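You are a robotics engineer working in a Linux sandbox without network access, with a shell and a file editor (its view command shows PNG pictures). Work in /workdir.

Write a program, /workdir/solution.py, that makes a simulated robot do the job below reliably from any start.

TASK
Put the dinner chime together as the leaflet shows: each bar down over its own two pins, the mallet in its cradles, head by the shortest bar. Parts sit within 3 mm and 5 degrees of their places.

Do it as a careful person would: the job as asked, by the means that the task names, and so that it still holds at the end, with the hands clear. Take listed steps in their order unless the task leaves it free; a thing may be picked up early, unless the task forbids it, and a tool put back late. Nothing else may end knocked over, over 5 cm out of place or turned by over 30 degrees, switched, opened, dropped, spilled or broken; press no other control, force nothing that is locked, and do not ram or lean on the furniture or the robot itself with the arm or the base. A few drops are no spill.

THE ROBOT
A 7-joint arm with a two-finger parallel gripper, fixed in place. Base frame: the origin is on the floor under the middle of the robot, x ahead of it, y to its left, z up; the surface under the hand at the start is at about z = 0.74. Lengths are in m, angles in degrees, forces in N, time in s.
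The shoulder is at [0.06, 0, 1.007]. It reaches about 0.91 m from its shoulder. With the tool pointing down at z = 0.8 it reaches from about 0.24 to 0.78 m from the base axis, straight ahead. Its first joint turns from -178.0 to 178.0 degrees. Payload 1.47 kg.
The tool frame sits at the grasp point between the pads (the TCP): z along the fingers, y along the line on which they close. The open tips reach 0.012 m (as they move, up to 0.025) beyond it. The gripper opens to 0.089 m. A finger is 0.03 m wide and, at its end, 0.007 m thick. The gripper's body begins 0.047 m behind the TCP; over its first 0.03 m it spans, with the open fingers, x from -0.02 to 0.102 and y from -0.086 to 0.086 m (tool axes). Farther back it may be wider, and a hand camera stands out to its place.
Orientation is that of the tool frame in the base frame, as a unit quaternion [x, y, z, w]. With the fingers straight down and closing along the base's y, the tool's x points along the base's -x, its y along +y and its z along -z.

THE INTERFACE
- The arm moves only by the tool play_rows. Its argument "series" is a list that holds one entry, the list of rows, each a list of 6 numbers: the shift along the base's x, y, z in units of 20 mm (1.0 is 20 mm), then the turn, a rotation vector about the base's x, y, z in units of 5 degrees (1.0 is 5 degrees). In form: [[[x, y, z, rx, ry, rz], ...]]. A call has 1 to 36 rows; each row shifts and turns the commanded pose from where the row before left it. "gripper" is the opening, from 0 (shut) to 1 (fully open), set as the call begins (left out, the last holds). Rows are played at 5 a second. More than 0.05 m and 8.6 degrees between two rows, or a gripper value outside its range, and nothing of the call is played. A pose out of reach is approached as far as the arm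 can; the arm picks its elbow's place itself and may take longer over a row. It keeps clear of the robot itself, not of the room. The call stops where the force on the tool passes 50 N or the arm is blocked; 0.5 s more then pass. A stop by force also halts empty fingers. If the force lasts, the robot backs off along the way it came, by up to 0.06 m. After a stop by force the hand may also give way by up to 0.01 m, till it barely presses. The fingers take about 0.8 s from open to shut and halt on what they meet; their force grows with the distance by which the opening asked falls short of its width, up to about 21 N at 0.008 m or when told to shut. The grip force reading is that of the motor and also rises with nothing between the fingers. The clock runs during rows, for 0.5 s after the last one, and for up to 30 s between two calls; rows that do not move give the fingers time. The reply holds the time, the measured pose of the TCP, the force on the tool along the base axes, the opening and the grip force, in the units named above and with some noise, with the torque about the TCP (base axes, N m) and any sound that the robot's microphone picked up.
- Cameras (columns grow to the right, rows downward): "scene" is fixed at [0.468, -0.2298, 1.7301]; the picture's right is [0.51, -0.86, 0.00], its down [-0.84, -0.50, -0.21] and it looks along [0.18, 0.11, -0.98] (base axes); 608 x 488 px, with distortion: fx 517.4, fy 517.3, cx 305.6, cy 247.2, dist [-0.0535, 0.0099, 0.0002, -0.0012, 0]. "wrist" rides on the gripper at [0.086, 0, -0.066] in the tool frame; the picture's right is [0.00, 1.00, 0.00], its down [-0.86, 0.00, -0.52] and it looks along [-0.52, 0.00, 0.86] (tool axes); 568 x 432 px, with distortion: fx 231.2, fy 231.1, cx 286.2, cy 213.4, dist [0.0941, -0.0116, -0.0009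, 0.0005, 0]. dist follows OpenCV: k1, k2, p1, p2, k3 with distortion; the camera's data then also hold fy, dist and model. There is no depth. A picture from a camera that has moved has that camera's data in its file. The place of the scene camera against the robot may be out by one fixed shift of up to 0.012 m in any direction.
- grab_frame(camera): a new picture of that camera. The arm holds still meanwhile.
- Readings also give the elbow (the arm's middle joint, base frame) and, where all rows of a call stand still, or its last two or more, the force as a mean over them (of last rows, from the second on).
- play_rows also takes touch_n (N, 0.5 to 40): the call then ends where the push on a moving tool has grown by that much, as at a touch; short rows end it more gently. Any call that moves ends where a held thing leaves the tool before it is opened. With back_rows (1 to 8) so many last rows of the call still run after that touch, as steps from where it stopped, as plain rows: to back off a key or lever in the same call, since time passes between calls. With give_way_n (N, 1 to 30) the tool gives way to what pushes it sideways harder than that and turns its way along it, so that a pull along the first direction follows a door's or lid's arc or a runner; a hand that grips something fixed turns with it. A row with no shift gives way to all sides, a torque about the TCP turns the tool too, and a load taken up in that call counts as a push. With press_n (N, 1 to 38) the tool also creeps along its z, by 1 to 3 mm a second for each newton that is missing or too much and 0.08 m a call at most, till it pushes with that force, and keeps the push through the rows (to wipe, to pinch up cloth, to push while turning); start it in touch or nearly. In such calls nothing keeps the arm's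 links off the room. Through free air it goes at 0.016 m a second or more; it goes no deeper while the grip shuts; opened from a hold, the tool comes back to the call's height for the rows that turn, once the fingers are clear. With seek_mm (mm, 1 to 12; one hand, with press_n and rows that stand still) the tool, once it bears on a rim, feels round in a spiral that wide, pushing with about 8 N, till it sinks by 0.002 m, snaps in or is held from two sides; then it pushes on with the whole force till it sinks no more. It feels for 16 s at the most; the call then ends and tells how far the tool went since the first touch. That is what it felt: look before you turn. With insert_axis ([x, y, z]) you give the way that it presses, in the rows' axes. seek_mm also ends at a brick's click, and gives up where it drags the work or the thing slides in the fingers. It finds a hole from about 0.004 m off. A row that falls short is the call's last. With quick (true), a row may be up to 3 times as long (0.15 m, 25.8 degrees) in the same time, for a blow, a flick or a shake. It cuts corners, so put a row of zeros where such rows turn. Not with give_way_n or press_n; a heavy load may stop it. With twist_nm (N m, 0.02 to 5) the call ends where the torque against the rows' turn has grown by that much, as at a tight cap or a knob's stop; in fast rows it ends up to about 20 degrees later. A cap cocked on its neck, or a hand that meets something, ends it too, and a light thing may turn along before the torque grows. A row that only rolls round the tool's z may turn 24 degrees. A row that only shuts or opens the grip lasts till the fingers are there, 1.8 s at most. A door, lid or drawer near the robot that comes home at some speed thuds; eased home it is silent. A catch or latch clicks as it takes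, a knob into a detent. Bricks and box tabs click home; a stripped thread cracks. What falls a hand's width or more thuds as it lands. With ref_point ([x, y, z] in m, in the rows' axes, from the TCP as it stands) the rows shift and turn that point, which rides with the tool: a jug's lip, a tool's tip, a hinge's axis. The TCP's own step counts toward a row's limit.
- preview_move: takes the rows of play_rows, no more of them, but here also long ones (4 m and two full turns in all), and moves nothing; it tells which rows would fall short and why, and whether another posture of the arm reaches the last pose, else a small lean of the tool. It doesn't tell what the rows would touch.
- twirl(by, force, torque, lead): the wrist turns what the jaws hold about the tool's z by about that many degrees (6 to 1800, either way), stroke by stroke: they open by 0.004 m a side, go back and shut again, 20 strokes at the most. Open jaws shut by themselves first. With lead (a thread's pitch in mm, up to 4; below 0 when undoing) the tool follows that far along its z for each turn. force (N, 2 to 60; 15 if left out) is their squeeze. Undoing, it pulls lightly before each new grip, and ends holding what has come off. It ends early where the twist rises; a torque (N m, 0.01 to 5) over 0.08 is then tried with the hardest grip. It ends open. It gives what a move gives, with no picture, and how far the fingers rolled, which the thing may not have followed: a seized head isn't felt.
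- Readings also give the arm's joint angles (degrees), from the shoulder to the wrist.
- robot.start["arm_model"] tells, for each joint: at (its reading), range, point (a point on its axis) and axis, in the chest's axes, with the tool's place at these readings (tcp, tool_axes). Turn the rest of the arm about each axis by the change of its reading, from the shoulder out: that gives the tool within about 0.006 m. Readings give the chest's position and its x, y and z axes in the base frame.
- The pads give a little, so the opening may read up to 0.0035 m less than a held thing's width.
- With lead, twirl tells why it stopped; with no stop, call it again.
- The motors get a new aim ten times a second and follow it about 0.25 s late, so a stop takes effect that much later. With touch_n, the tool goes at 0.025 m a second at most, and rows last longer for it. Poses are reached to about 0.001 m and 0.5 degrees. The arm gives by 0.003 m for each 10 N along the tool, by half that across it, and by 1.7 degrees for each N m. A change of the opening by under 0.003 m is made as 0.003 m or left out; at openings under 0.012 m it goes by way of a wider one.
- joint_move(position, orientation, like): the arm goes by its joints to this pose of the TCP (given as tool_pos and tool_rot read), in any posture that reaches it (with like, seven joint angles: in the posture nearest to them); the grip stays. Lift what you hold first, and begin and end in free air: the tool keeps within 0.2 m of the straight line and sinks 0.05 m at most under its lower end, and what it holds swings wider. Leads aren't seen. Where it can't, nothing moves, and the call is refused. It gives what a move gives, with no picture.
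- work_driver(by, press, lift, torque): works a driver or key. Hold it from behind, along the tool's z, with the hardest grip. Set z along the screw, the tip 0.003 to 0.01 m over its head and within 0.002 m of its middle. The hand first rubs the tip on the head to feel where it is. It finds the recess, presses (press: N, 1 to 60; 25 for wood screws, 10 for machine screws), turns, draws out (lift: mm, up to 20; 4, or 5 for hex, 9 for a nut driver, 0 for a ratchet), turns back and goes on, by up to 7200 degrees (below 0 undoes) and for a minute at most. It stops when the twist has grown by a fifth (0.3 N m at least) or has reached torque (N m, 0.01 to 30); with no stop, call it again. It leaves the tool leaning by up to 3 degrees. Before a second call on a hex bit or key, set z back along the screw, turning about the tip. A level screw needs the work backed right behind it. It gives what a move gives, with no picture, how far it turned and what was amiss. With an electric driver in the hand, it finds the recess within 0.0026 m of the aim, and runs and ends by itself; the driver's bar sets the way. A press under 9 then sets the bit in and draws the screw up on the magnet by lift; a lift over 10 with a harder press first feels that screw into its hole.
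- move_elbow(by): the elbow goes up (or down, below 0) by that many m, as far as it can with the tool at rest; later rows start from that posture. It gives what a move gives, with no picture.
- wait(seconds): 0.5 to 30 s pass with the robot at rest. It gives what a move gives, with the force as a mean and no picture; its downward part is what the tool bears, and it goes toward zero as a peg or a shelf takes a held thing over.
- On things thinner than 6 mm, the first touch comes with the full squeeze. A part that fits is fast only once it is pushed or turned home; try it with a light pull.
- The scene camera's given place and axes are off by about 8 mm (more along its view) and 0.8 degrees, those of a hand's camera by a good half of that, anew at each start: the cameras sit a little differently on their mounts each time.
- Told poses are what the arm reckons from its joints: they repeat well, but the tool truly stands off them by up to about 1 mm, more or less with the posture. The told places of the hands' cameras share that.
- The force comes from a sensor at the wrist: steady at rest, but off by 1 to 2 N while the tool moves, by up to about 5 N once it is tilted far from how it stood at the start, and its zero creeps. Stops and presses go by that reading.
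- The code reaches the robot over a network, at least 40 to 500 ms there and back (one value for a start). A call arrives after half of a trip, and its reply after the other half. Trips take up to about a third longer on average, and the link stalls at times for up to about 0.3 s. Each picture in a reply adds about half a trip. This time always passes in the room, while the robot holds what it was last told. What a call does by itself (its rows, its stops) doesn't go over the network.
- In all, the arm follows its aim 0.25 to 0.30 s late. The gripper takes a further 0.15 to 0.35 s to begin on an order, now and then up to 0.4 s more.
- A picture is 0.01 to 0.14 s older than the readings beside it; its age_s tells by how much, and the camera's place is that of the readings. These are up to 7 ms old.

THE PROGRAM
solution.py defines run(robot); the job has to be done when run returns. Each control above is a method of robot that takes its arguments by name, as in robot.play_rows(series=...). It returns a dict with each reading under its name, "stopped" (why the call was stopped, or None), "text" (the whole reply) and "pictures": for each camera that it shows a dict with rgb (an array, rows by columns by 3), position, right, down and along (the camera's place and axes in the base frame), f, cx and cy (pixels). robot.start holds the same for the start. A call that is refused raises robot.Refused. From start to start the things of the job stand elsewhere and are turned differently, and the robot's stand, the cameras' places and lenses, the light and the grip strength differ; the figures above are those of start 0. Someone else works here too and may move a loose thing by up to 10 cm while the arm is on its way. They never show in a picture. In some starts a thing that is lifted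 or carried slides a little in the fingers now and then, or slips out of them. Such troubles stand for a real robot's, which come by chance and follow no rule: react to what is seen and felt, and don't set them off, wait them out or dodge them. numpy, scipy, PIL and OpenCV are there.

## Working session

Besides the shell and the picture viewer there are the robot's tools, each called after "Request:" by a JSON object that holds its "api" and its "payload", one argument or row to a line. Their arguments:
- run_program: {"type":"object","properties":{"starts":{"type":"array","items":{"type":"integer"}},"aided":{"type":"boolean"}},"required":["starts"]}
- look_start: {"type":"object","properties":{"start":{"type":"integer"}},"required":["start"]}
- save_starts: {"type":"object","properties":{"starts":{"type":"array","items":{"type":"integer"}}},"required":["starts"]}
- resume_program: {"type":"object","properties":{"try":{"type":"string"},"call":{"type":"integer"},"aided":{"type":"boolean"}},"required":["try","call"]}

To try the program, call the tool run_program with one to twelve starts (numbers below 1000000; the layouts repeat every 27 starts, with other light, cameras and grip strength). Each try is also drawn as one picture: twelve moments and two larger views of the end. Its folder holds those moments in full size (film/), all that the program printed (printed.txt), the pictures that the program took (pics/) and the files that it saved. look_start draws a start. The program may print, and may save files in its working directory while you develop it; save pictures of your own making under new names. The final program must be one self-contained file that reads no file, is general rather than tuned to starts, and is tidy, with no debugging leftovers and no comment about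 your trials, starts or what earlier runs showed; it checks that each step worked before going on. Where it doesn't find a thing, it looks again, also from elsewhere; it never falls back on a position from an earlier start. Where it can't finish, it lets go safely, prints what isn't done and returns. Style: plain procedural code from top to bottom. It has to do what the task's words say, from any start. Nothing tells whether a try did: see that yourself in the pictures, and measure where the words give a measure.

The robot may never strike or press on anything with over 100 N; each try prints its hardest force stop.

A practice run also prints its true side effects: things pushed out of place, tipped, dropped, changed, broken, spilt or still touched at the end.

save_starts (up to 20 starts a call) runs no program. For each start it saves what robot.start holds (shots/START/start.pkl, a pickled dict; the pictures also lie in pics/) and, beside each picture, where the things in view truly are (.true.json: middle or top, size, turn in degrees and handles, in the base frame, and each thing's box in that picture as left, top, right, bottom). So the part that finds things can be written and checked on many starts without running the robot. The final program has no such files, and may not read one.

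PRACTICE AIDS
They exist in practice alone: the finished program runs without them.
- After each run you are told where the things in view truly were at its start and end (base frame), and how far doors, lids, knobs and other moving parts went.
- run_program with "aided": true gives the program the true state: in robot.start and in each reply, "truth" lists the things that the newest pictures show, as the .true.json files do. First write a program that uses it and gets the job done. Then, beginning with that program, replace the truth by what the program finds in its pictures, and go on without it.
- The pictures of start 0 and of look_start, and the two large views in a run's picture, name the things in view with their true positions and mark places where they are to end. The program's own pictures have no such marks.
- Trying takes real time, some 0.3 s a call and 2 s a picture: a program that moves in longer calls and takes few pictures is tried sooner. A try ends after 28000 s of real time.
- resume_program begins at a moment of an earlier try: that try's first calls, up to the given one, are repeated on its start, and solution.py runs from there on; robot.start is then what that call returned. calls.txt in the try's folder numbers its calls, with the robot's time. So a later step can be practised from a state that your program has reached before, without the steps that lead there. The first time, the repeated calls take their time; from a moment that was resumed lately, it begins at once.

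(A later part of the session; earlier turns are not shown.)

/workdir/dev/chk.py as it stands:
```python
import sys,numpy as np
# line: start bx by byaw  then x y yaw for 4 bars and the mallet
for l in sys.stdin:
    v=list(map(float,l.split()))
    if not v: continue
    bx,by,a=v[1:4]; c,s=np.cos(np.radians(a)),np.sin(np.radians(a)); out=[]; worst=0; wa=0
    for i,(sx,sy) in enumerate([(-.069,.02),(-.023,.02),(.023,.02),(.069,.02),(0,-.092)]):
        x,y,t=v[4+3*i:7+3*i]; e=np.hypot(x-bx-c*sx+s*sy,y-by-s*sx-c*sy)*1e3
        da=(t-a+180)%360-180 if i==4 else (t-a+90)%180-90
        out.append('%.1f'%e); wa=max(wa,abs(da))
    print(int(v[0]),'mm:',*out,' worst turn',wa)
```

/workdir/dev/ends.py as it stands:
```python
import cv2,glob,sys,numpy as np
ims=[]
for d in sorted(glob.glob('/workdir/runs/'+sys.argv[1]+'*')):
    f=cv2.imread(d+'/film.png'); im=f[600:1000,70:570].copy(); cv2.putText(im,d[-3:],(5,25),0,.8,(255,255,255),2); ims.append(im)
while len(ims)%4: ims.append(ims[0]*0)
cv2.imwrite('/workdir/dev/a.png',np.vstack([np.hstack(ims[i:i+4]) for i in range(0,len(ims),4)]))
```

View /workdir/dev/b.png

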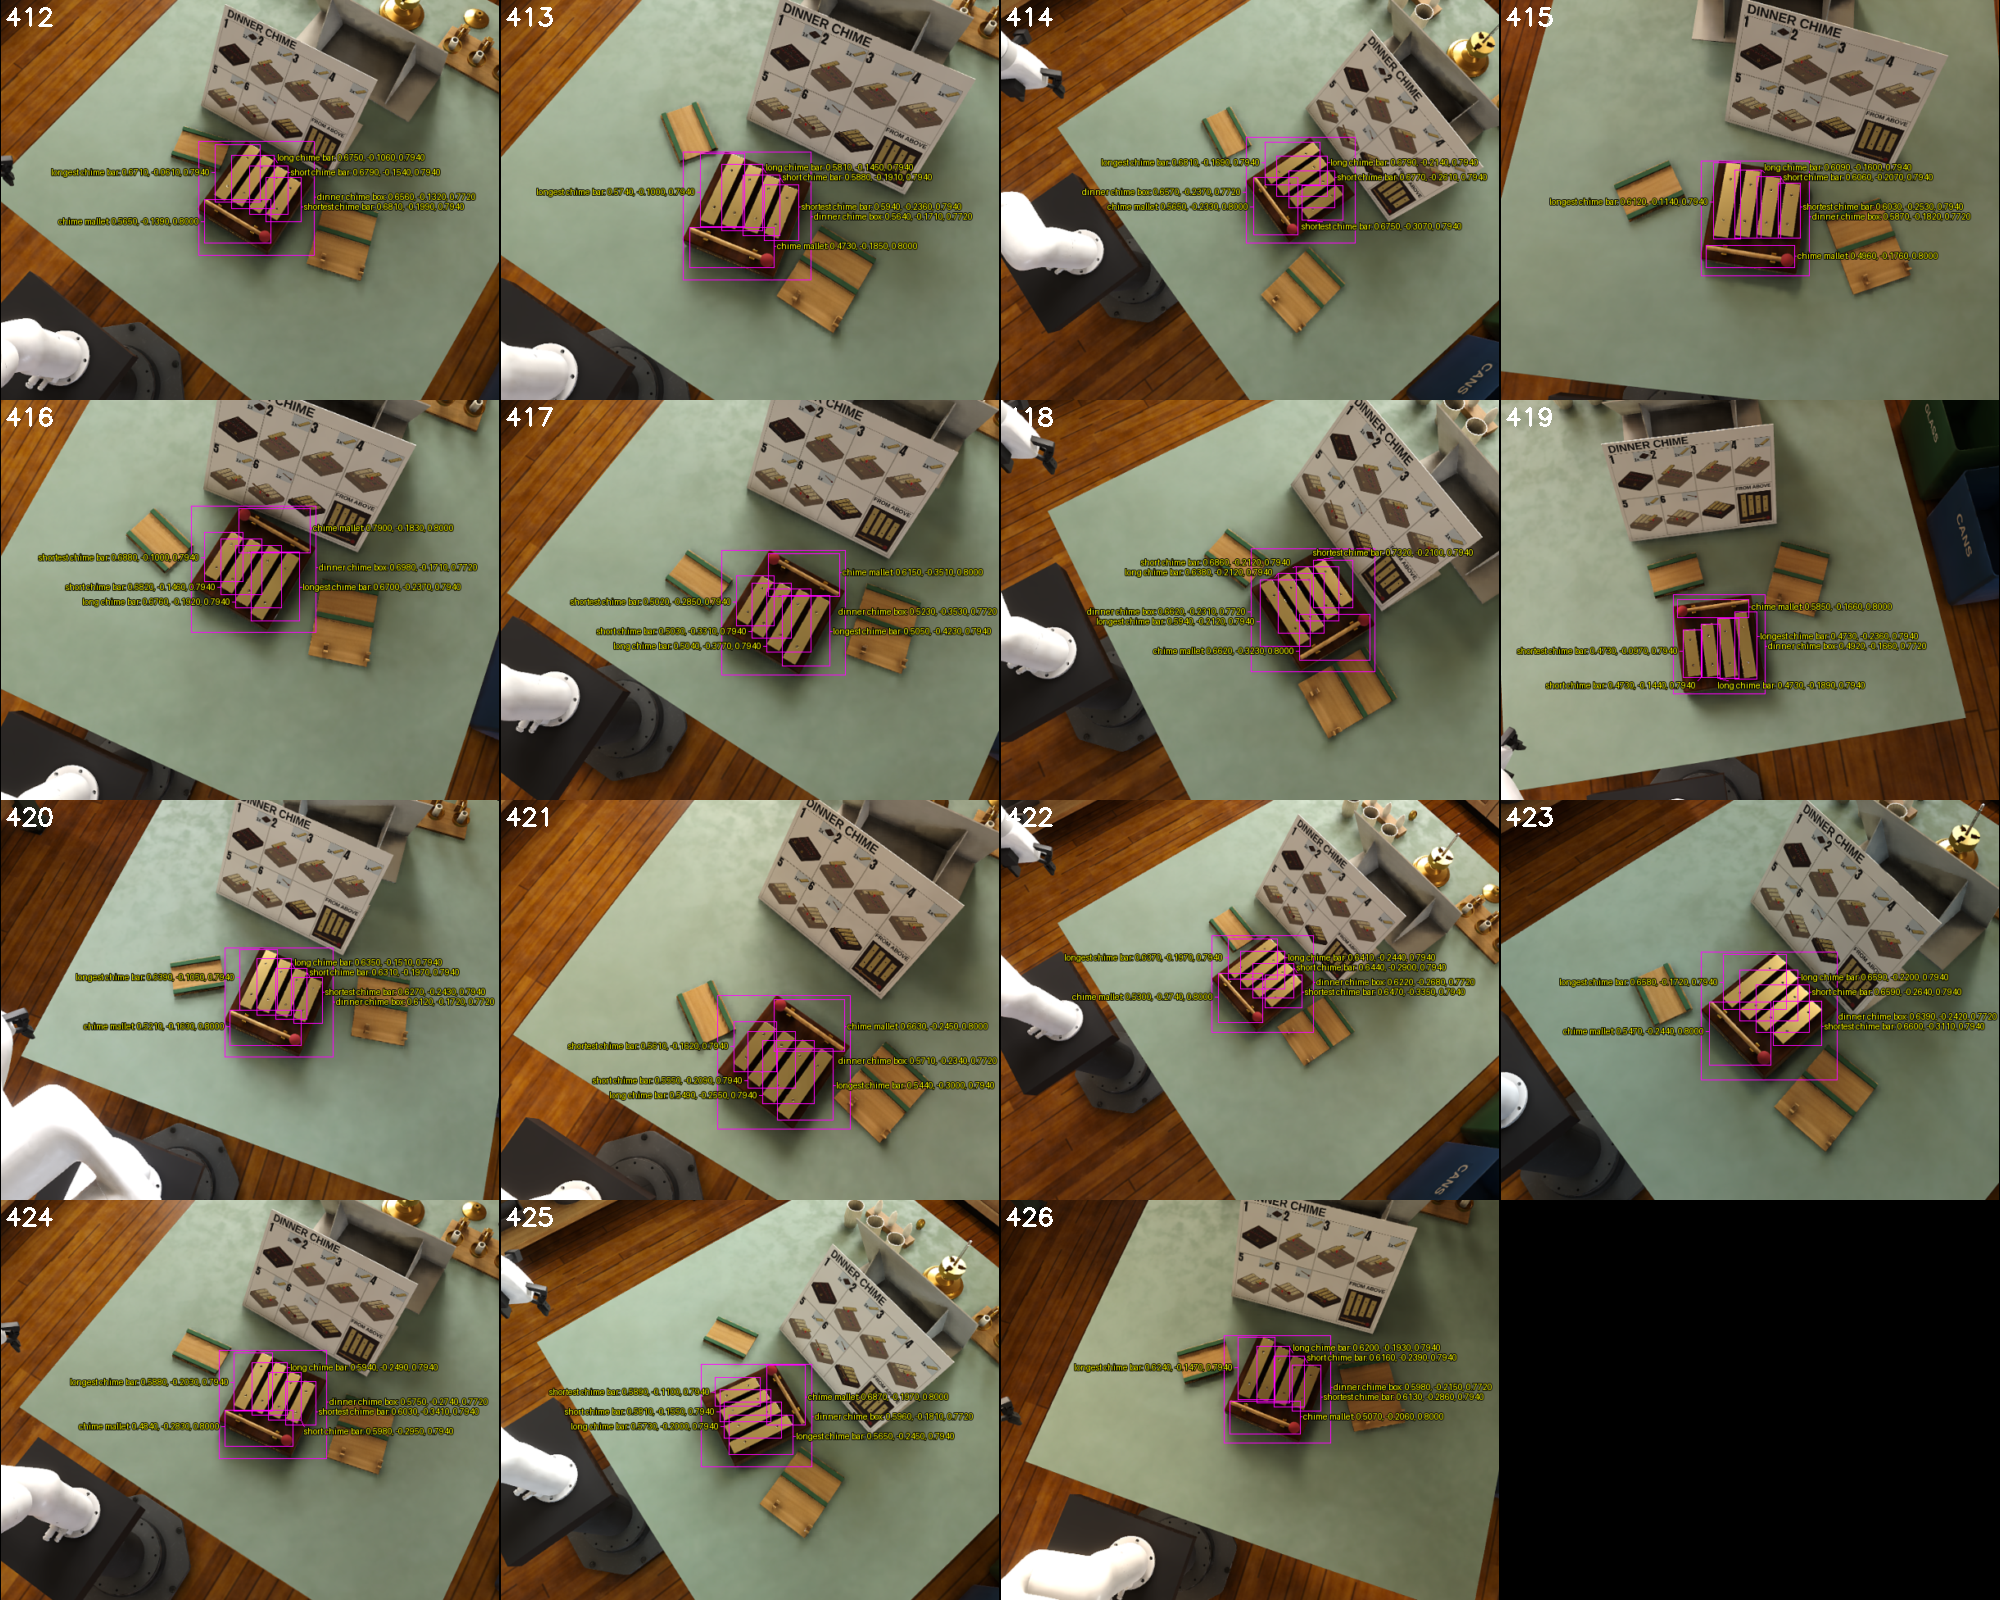

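Request:
{"api": "run_program", "payload": {
  "starts": [5003,7411,12058,23917,48260,90125,137774,402981,655310,987654],
  "aided": false
}}

```text
start 5003: the program ran to its end; ended at 229 s after 133 calls; force stops 0; side effects: none; picture: runs/040_start5003/film.png
truly, at the start (base frame, m): dinner chime box middle [0.564, -0.171, 0.772], turned -81.0 degrees; longest chime bar middle [0.578, -0.426, 0.756], turned -92.0 degrees; long chime bar middle [0.653, 0.038, 0.756], turned -126.0 degrees; short chime bar middle [0.58, -0.356, 0.756], turned -92.0 degrees; shortest chime bar middle [0.695, 0.095, 0.756], turned -126.0 degrees; chime mallet middle [0.46, -0.406, 0.763], turned -92.0 degrees; left bar rest middle [0.674, 0.066, 0.746], turned -126.0 degrees
truly, at the end (base frame, m): dinner chime box middle [0.564, -0.171, 0.772], turned -81.0 degrees; longest chime bar middle [0.574, -0.1, 0.794], turned -81.0 degrees; long chime bar middle [0.581, -0.146, 0.794], turned -81.0 degrees; short chime bar middle [0.587, -0.19, 0.794], turned -81.0 degrees; shortest chime bar middle [0.595, -0.237, 0.794], turned -81.0 degrees; chime mallet middle [0.473, -0.185, 0.8], turned -81.0 degrees
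the dinner chime is together

start 7411: the program ran to its end; ended at 254 s after 139 calls; force stops 0; side effects: none; picture: runs/040_start7411/film.png
truly, at the start (base frame, m): dinner chime box middle [0.662, -0.231, 0.772], turned 0.0 degrees; longest chime bar middle [0.675, -0.478, 0.756], turned -92.0 degrees; long chime bar middle [0.588, -0.049, 0.756], turned -69.0 degrees; short chime bar middle [0.677, -0.408, 0.756], turned -92.0 degrees; shortest chime bar middle [0.563, 0.016, 0.756], turned -69.0 degrees; chime mallet middle [0.557, -0.459, 0.763], turned -92.0 degrees; left bar rest middle [0.575, -0.016, 0.746], turned -69.0 degrees
truly, at the end (base frame, m): dinner chime box middle [0.662, -0.231, 0.772], turned 0.0 degrees; longest chime bar middle [0.594, -0.211, 0.794], turned -180.0 degrees; long chime bar middle [0.639, -0.212, 0.794], turned -180.0 degrees; short chime bar middle [0.685, -0.212, 0.794], turned 180.0 degrees; shortest chime bar middle [0.731, -0.211, 0.794], turned 180.0 degrees; chime mallet middle [0.662, -0.323, 0.8], turned 0.0 degrees
the dinner chime is together

start 12058: the program ran to its end; ended at 224 s after 137 calls; force stops 0; side effects: none; picture: runs/040_start12058/film.png
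truly, at the start (base frame, m): dinner chime box middle [0.571, -0.234, 0.772], turned 83.0 degrees; longest chime bar middle [0.661, -0.513, 0.756], turned -105.0 degrees; long chime bar middle [0.563, -0.04, 0.756], turned -125.0 degrees; short chime bar middle [0.68, -0.446, 0.756], turned -105.0 degrees; shortest chime bar middle [0.603, 0.017, 0.756], turned -125.0 degrees; chime mallet middle [0.551, -0.467, 0.763], turned -105.0 degrees; right bar rest middle [0.627, -0.468, 0.754], turned -105.0 degrees
truly, at the end (base frame, m): dinner chime box middle [0.571, -0.234, 0.772], turned 83.0 degrees; longest chime bar middle [0.543, -0.301, 0.794], turned -97.0 degrees; long chime bar middle [0.549, -0.254, 0.794], turned -97.0 degrees; short chime bar middle [0.555, -0.208, 0.794], turned -97.0 degrees; shortest chime bar middle [0.561, -0.163, 0.794], turned -97.0 degrees; chime mallet middle [0.663, -0.245, 0.8], turned 83.0 degrees
the dinner chime is together

start 23917: the program ran to its end; ended at 285 s after 132 calls; force stops 0; side effects: none; picture: runs/040_start23917/film.png
truly, at the start (base frame, m): dinner chime box middle [0.671, -0.265, 0.772], turned -86.0 degrees; longest chime bar middle [0.737, -0.545, 0.756], turned -98.0 degrees; long chime bar middle [0.663, -0.082, 0.756], turned -109.0 degrees; short chime bar middle [0.747, -0.476, 0.756], turned -98.0 degrees; shortest chime bar middle [0.686, -0.016, 0.756], turned -109.0 degrees; chime mallet middle [0.435, -0.519, 0.75], turned -68.0 degrees; left bar rest middle [0.675, -0.049, 0.746], turned -109.0 degrees
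truly, at the end (base frame, m): dinner chime box middle [0.671, -0.265, 0.772], turned -86.0 degrees; longest chime bar middle [0.686, -0.194, 0.794], turned -86.0 degrees; long chime bar middle [0.689, -0.241, 0.794], turned -86.0 degrees; short chime bar middle [0.693, -0.286, 0.794], turned -86.0 degrees; shortest chime bar middle [0.696, -0.333, 0.794], turned -86.0 degrees; chime mallet middle [0.58, -0.271, 0.8], turned -86.0 degrees
the dinner chime is together

start 48260: the program ran to its end; ended at 220 s after 136 calls; force stops 0; side effects: none; picture: runs/040_start48260/film.png
truly, at the start (base frame, m): dinner chime box middle [0.698, -0.171, 0.772], turned 83.0 degrees; longest chime bar middle [0.718, -0.446, 0.756], turned -79.0 degrees; long chime bar middle [0.664, 0.039, 0.756], turned -111.0 degrees; short chime bar middle [0.704, -0.377, 0.756], turned -79.0 degrees; shortest chime bar middle [0.689, 0.104, 0.756], turned -111.0 degrees; chime mallet middle [0.442, -0.486, 0.75], turned -105.0 degrees; left bar rest middle [0.676, 0.072, 0.746], turned -111.0 degrees
truly, at the end (base frame, m): dinner chime box middle [0.698, -0.171, 0.772], turned 83.0 degrees; longest chime bar middle [0.671, -0.237, 0.794], turned -97.0 degrees; long chime bar middle [0.676, -0.192, 0.794], turned -97.0 degrees; short chime bar middle [0.682, -0.146, 0.794], turned -98.0 degrees; shortest chime bar middle [0.688, -0.101, 0.794], turned -98.0 degrees; chime mallet middle [0.79, -0.183, 0.8], turned 83.0 degrees
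the dinner chime is together

start 90125: the program ran to its end; ended at 237 s after 136 calls; force stops 0; side effects: none; picture: runs/040_start90125/film.png
truly, at the start (base frame, m): dinner chime box middle [0.617, -0.172, 0.772], turned -86.0 degrees; longest chime bar middle [0.642, -0.453, 0.756], turned -52.0 degrees; long chime bar middle [0.68, 0.031, 0.756], turned -65.0 degrees; short chime bar middle [0.599, -0.398, 0.756], turned -52.0 degrees; shortest chime bar middle [0.65, 0.095, 0.756], turned -65.0 degrees; chime mallet middle [0.54, -0.514, 0.763], turned -52.0 degrees; left bar rest middle [0.665, 0.063, 0.746], turned -65.0 degrees
truly, at the end (base frame, m): dinner chime box middle [0.565, -0.16, 0.772], turned -86.0 degrees; longest chime bar middle [0.581, -0.09, 0.794], turned -86.0 degrees; long chime bar middle [0.584, -0.136, 0.794], turned -86.0 degrees; short chime bar middle [0.587, -0.181, 0.794], turned -86.0 degrees; shortest chime bar middle [0.59, -0.227, 0.794], turned -86.0 degrees; chime mallet middle [0.473, -0.166, 0.8], turned -86.0 degrees
the dinner chime is together

start 137774: the program ran to its end; ended at 261 s after 172 calls; force stops 0; side effects: none; picture: runs/040_start137774/film.png
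truly, at the start (base frame, m): dinner chime box middle [0.596, -0.181, 0.772], turned 80.0 degrees; longest chime bar middle [0.623, -0.442, 0.756], turned -74.0 degrees; long chime bar middle [0.705, 0.035, 0.756], turned -65.0 degrees; short chime bar middle [0.603, -0.375, 0.756], turned -74.0 degrees; shortest chime bar middle [0.675, 0.098, 0.756], turned -65.0 degrees; chime mallet middle [0.505, -0.461, 0.763], turned -74.0 degrees; right bar rest middle [0.57, -0.421, 0.754], turned -74.0 degrees
truly, at the end (base frame, m): dinner chime box middle [0.596, -0.181, 0.772], turned 80.0 degrees; longest chime bar middle [0.565, -0.245, 0.794], turned -100.0 degrees; long chime bar middle [0.573, -0.201, 0.794], turned -100.0 degrees; short chime bar middle [0.581, -0.156, 0.794], turned -100.0 degrees; shortest chime bar middle [0.589, -0.11, 0.794], turned -100.0 degrees; chime mallet middle [0.686, -0.198, 0.8], turned 80.0 degrees
the long bar slipped out of the fingers
the dinner chime is together

start 402981: the program ran to its end; ended at 297 s after 143 calls; force stops 0; side effects: none; picture: runs/040_start402981/film.png
truly, at the start (base frame, m): dinner chime box middle [0.53, -0.321, 0.772], turned -90.0 degrees; longest chime bar middle [0.624, -0.598, 0.756], turned -107.0 degrees; long chime bar middle [0.499, -0.143, 0.756], turned -99.0 degrees; short chime bar middle [0.645, -0.531, 0.756], turned -107.0 degrees; shortest chime bar middle [0.51, -0.073, 0.756], turned -99.0 degrees; chime mallet middle [0.358, -0.553, 0.75], turned 97.0 degrees; left bar rest middle [0.505, -0.108, 0.746], turned -99.0 degrees
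truly, at the end (base frame, m): dinner chime box middle [0.53, -0.321, 0.772], turned -90.0 degrees; longest chime bar middle [0.551, -0.252, 0.794], turned -90.0 degrees; long chime bar middle [0.551, -0.297, 0.794], turned -90.0 degrees; short chime bar middle [0.551, -0.343, 0.794], turned -90.0 degrees; shortest chime bar middle [0.551, -0.39, 0.794], turned -90.0 degrees; chime mallet middle [0.438, -0.32, 0.8], turned -90.0 degrees
the dinner chime is together

start 655310: the program ran to its end; ended at 346 s after 187 calls; force stops 0; side effects: none; picture: runs/040_start655310/film.png
truly, at the start (base frame, m): dinner chime box middle [0.596, -0.181, 0.772], turned 80.0 degrees; longest chime bar middle [0.623, -0.442, 0.756], turned -74.0 degrees; long chime bar middle [0.705, 0.035, 0.756], turned -65.0 degrees; short chime bar middle [0.603, -0.375, 0.756], turned -74.0 degrees; shortest chime bar middle [0.675, 0.098, 0.756], turned -65.0 degrees; chime mallet middle [0.505, -0.461, 0.763], turned -74.0 degrees; left bar rest middle [0.69, 0.066, 0.746], turned -65.0 degrees
truly, at the end (base frame, m): dinner chime box middle [0.596, -0.181, 0.772], turned 80.0 degrees; longest chime bar middle [0.565, -0.245, 0.794], turned -100.0 degrees; long chime bar middle [0.573, -0.2, 0.794], turned -100.0 degrees; short chime bar middle [0.581, -0.156, 0.794], turned -100.0 degrees; shortest chime bar middle [0.589, -0.109, 0.794], turned -100.0 degrees; chime mallet middle [0.687, -0.197, 0.8], turned 80.0 degrees
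the mallet slipped out of the fingers
the fingers did not get down round the mallet
the dinner chime is together

start 987654: the program ran to its end; ended at 260 s after 137 calls; force stops 0; side effects: none; picture: runs/040_start987654/film.png
truly, at the start (base frame, m): dinner chime box middle [0.598, -0.215, 0.772], turned -95.0 degrees; longest chime bar middle [0.724, -0.468, 0.756], turned -62.0 degrees; long chime bar middle [0.636, -0.027, 0.756], turned -55.0 degrees; short chime bar middle [0.691, -0.406, 0.756], turned -62.0 degrees; shortest chime bar middle [0.596, 0.031, 0.756], turned -55.0 degrees; chime mallet middle [0.317, -0.43, 0.75], turned -15.0 degrees; left bar rest middle [0.616, 0.002, 0.746], turned -55.0 degrees
truly, at the end (base frame, m): dinner chime box middle [0.598, -0.215, 0.772], turned -95.0 degrees; longest chime bar middle [0.624, -0.147, 0.794], turned -95.0 degrees; long chime bar middle [0.621, -0.194, 0.794], turned -94.0 degrees; short chime bar middle [0.617, -0.239, 0.794], turned -94.0 degrees; shortest chime bar middle [0.613, -0.286, 0.794], turned -94.0 degrees; chime mallet middle [0.507, -0.208, 0.8], turned -95.0 degrees
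the dinner chime is together
```

```bash
cd /workdir; python3 dev/chk.py <<E
5003 .564 -.171 -81 .574 -.1 -81 .581 -.146 -81 .587 -.19 -81 .595 -.237 -81 .473 -.185 -81
7411 .662 -.231 0 .594 -.211 -180 .639 -.212 -180 .685 -.212 180 .731 -.211 180 .662 -.323 0
12058 .571 -.234 83 .543 -.301 -97 .549 -.254 -97 .555 -.208 -97 .561 -.163 -97 .663 -.245 83
23917 .671 -.265 -86 .686 -.194 -86 .689 -.241 -86 .693 -.286 -86 .696 -.333 -86 .58 -.271 -86
48260 .698 -.171 83 .671 -.237 -97 .676 -.192 -97 .682 -.146 -98 .688 -.101 -98 .79 -.183 83
90125 .565 -.16 -86 .581 -.09 -86 .584 -.136 -86 .587 -.181 -86 .59 -.227 -86 .473 -.166 -86
137774 .596 -.181 80 .565 -.245 -100 .573 -.201 -100 .581 -.156 -100 .589 -.11 -100 .686 -.198 80
402981 .53 -.321 -90 .551 -.252 -90 .551 -.297 -90 .551 -.343 -90 .551 -.39 -90 .438 -.32 -90
655310 .596 -.181 80 .565 -.245 -100 .573 -.2 -100 .581 -.156 -100 .589 -.109 -100 .687 -.197 80
987654 .598 -.215 -95 .624 -.147 -95 .621 -.194 -94 .617 -.239 -94 .613 -.286 -94 .507 -.208 -95
E
python3 dev/ends.py 040_; grep -c slipped runs/0{28,29,30,40}_*/printed.txt | grep -v ':0'; cmp solution.py runs/040_start5003/solution.py && echo final file in place
```

```text
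5003 mm: 1.1 1.2 0.7 1.1 0.4  worst turn 0
7411 mm: 1.0 1.0 1.0 0.0 0.0  worst turn 0
12058 mm: 1.0 0.8 1.3 1.4 0.7  worst turn 0
23917 mm: 0.8 0.5 0.7 0.6 0.9  worst turn 0
48260 mm: 1.3 0.9 1.1 1.7 1.0  worst turn 1.0
90125 mm: 0.9 0.7 0.7 0.5 0.5  worst turn 0
137774 mm: 0.8 1.1 1.3 0.8 1.2  worst turn 0
402981 mm: 1.0 1.4 1.4 1.0 1.0  worst turn 0
655310 mm: 0.8 0.7 1.3 0.9 0.4  worst turn 0
987654 mm: 1.0 1.1 1.3 1.2 1.2  worst turn 1.0
runs/028_start401/printed.txt:1
runs/028_start404/printed.txt:1
runs/028_start405/printed.txt:1
runs/028_start409/printed.txt:2
runs/029_start415/printed.txt:2
runs/030_start425/printed.txt:1
runs/040_start137774/printed.txt:1
runs/040_start655310/printed.txt:1
final file in place
```

View /workdir/dev/a.png

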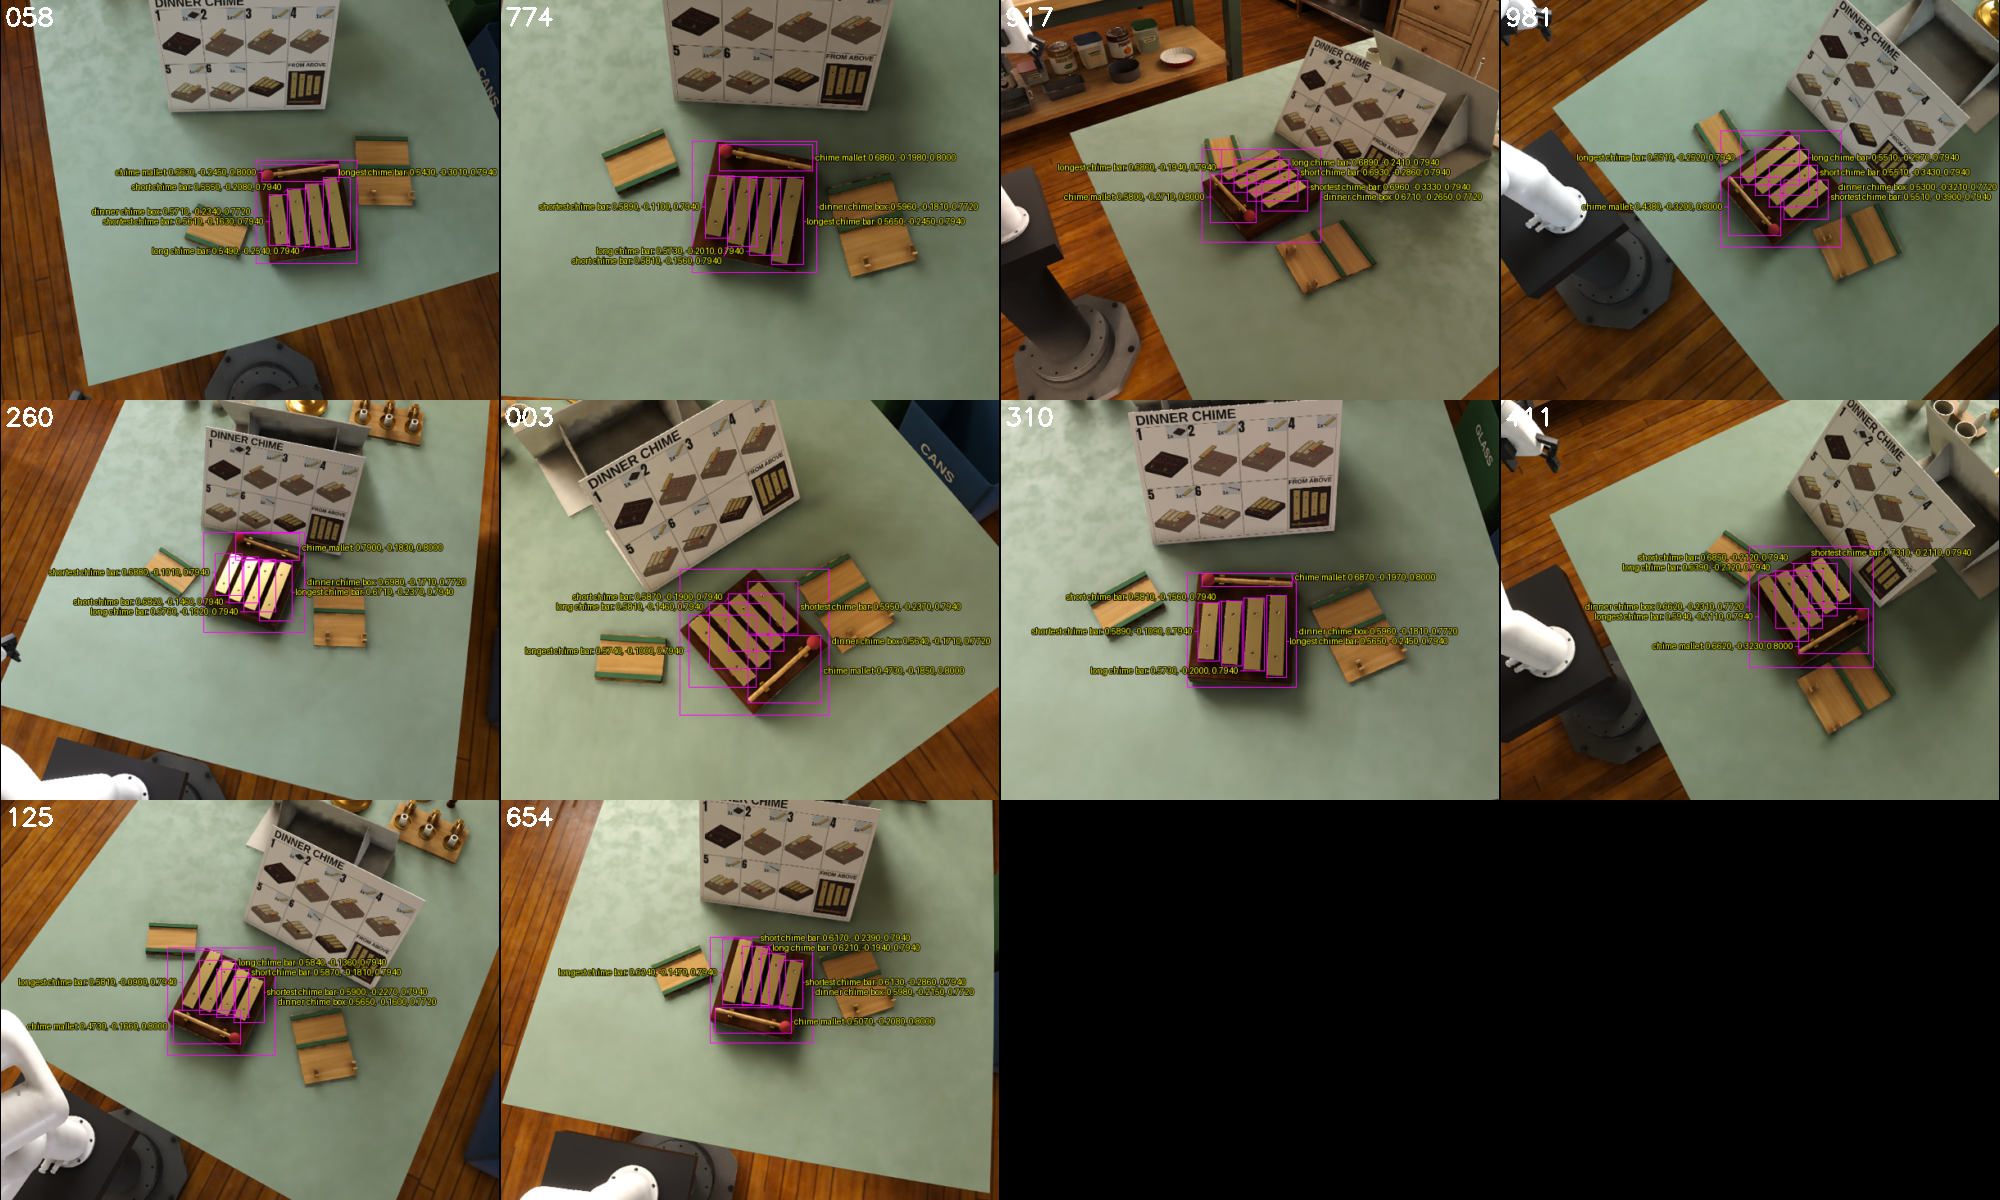

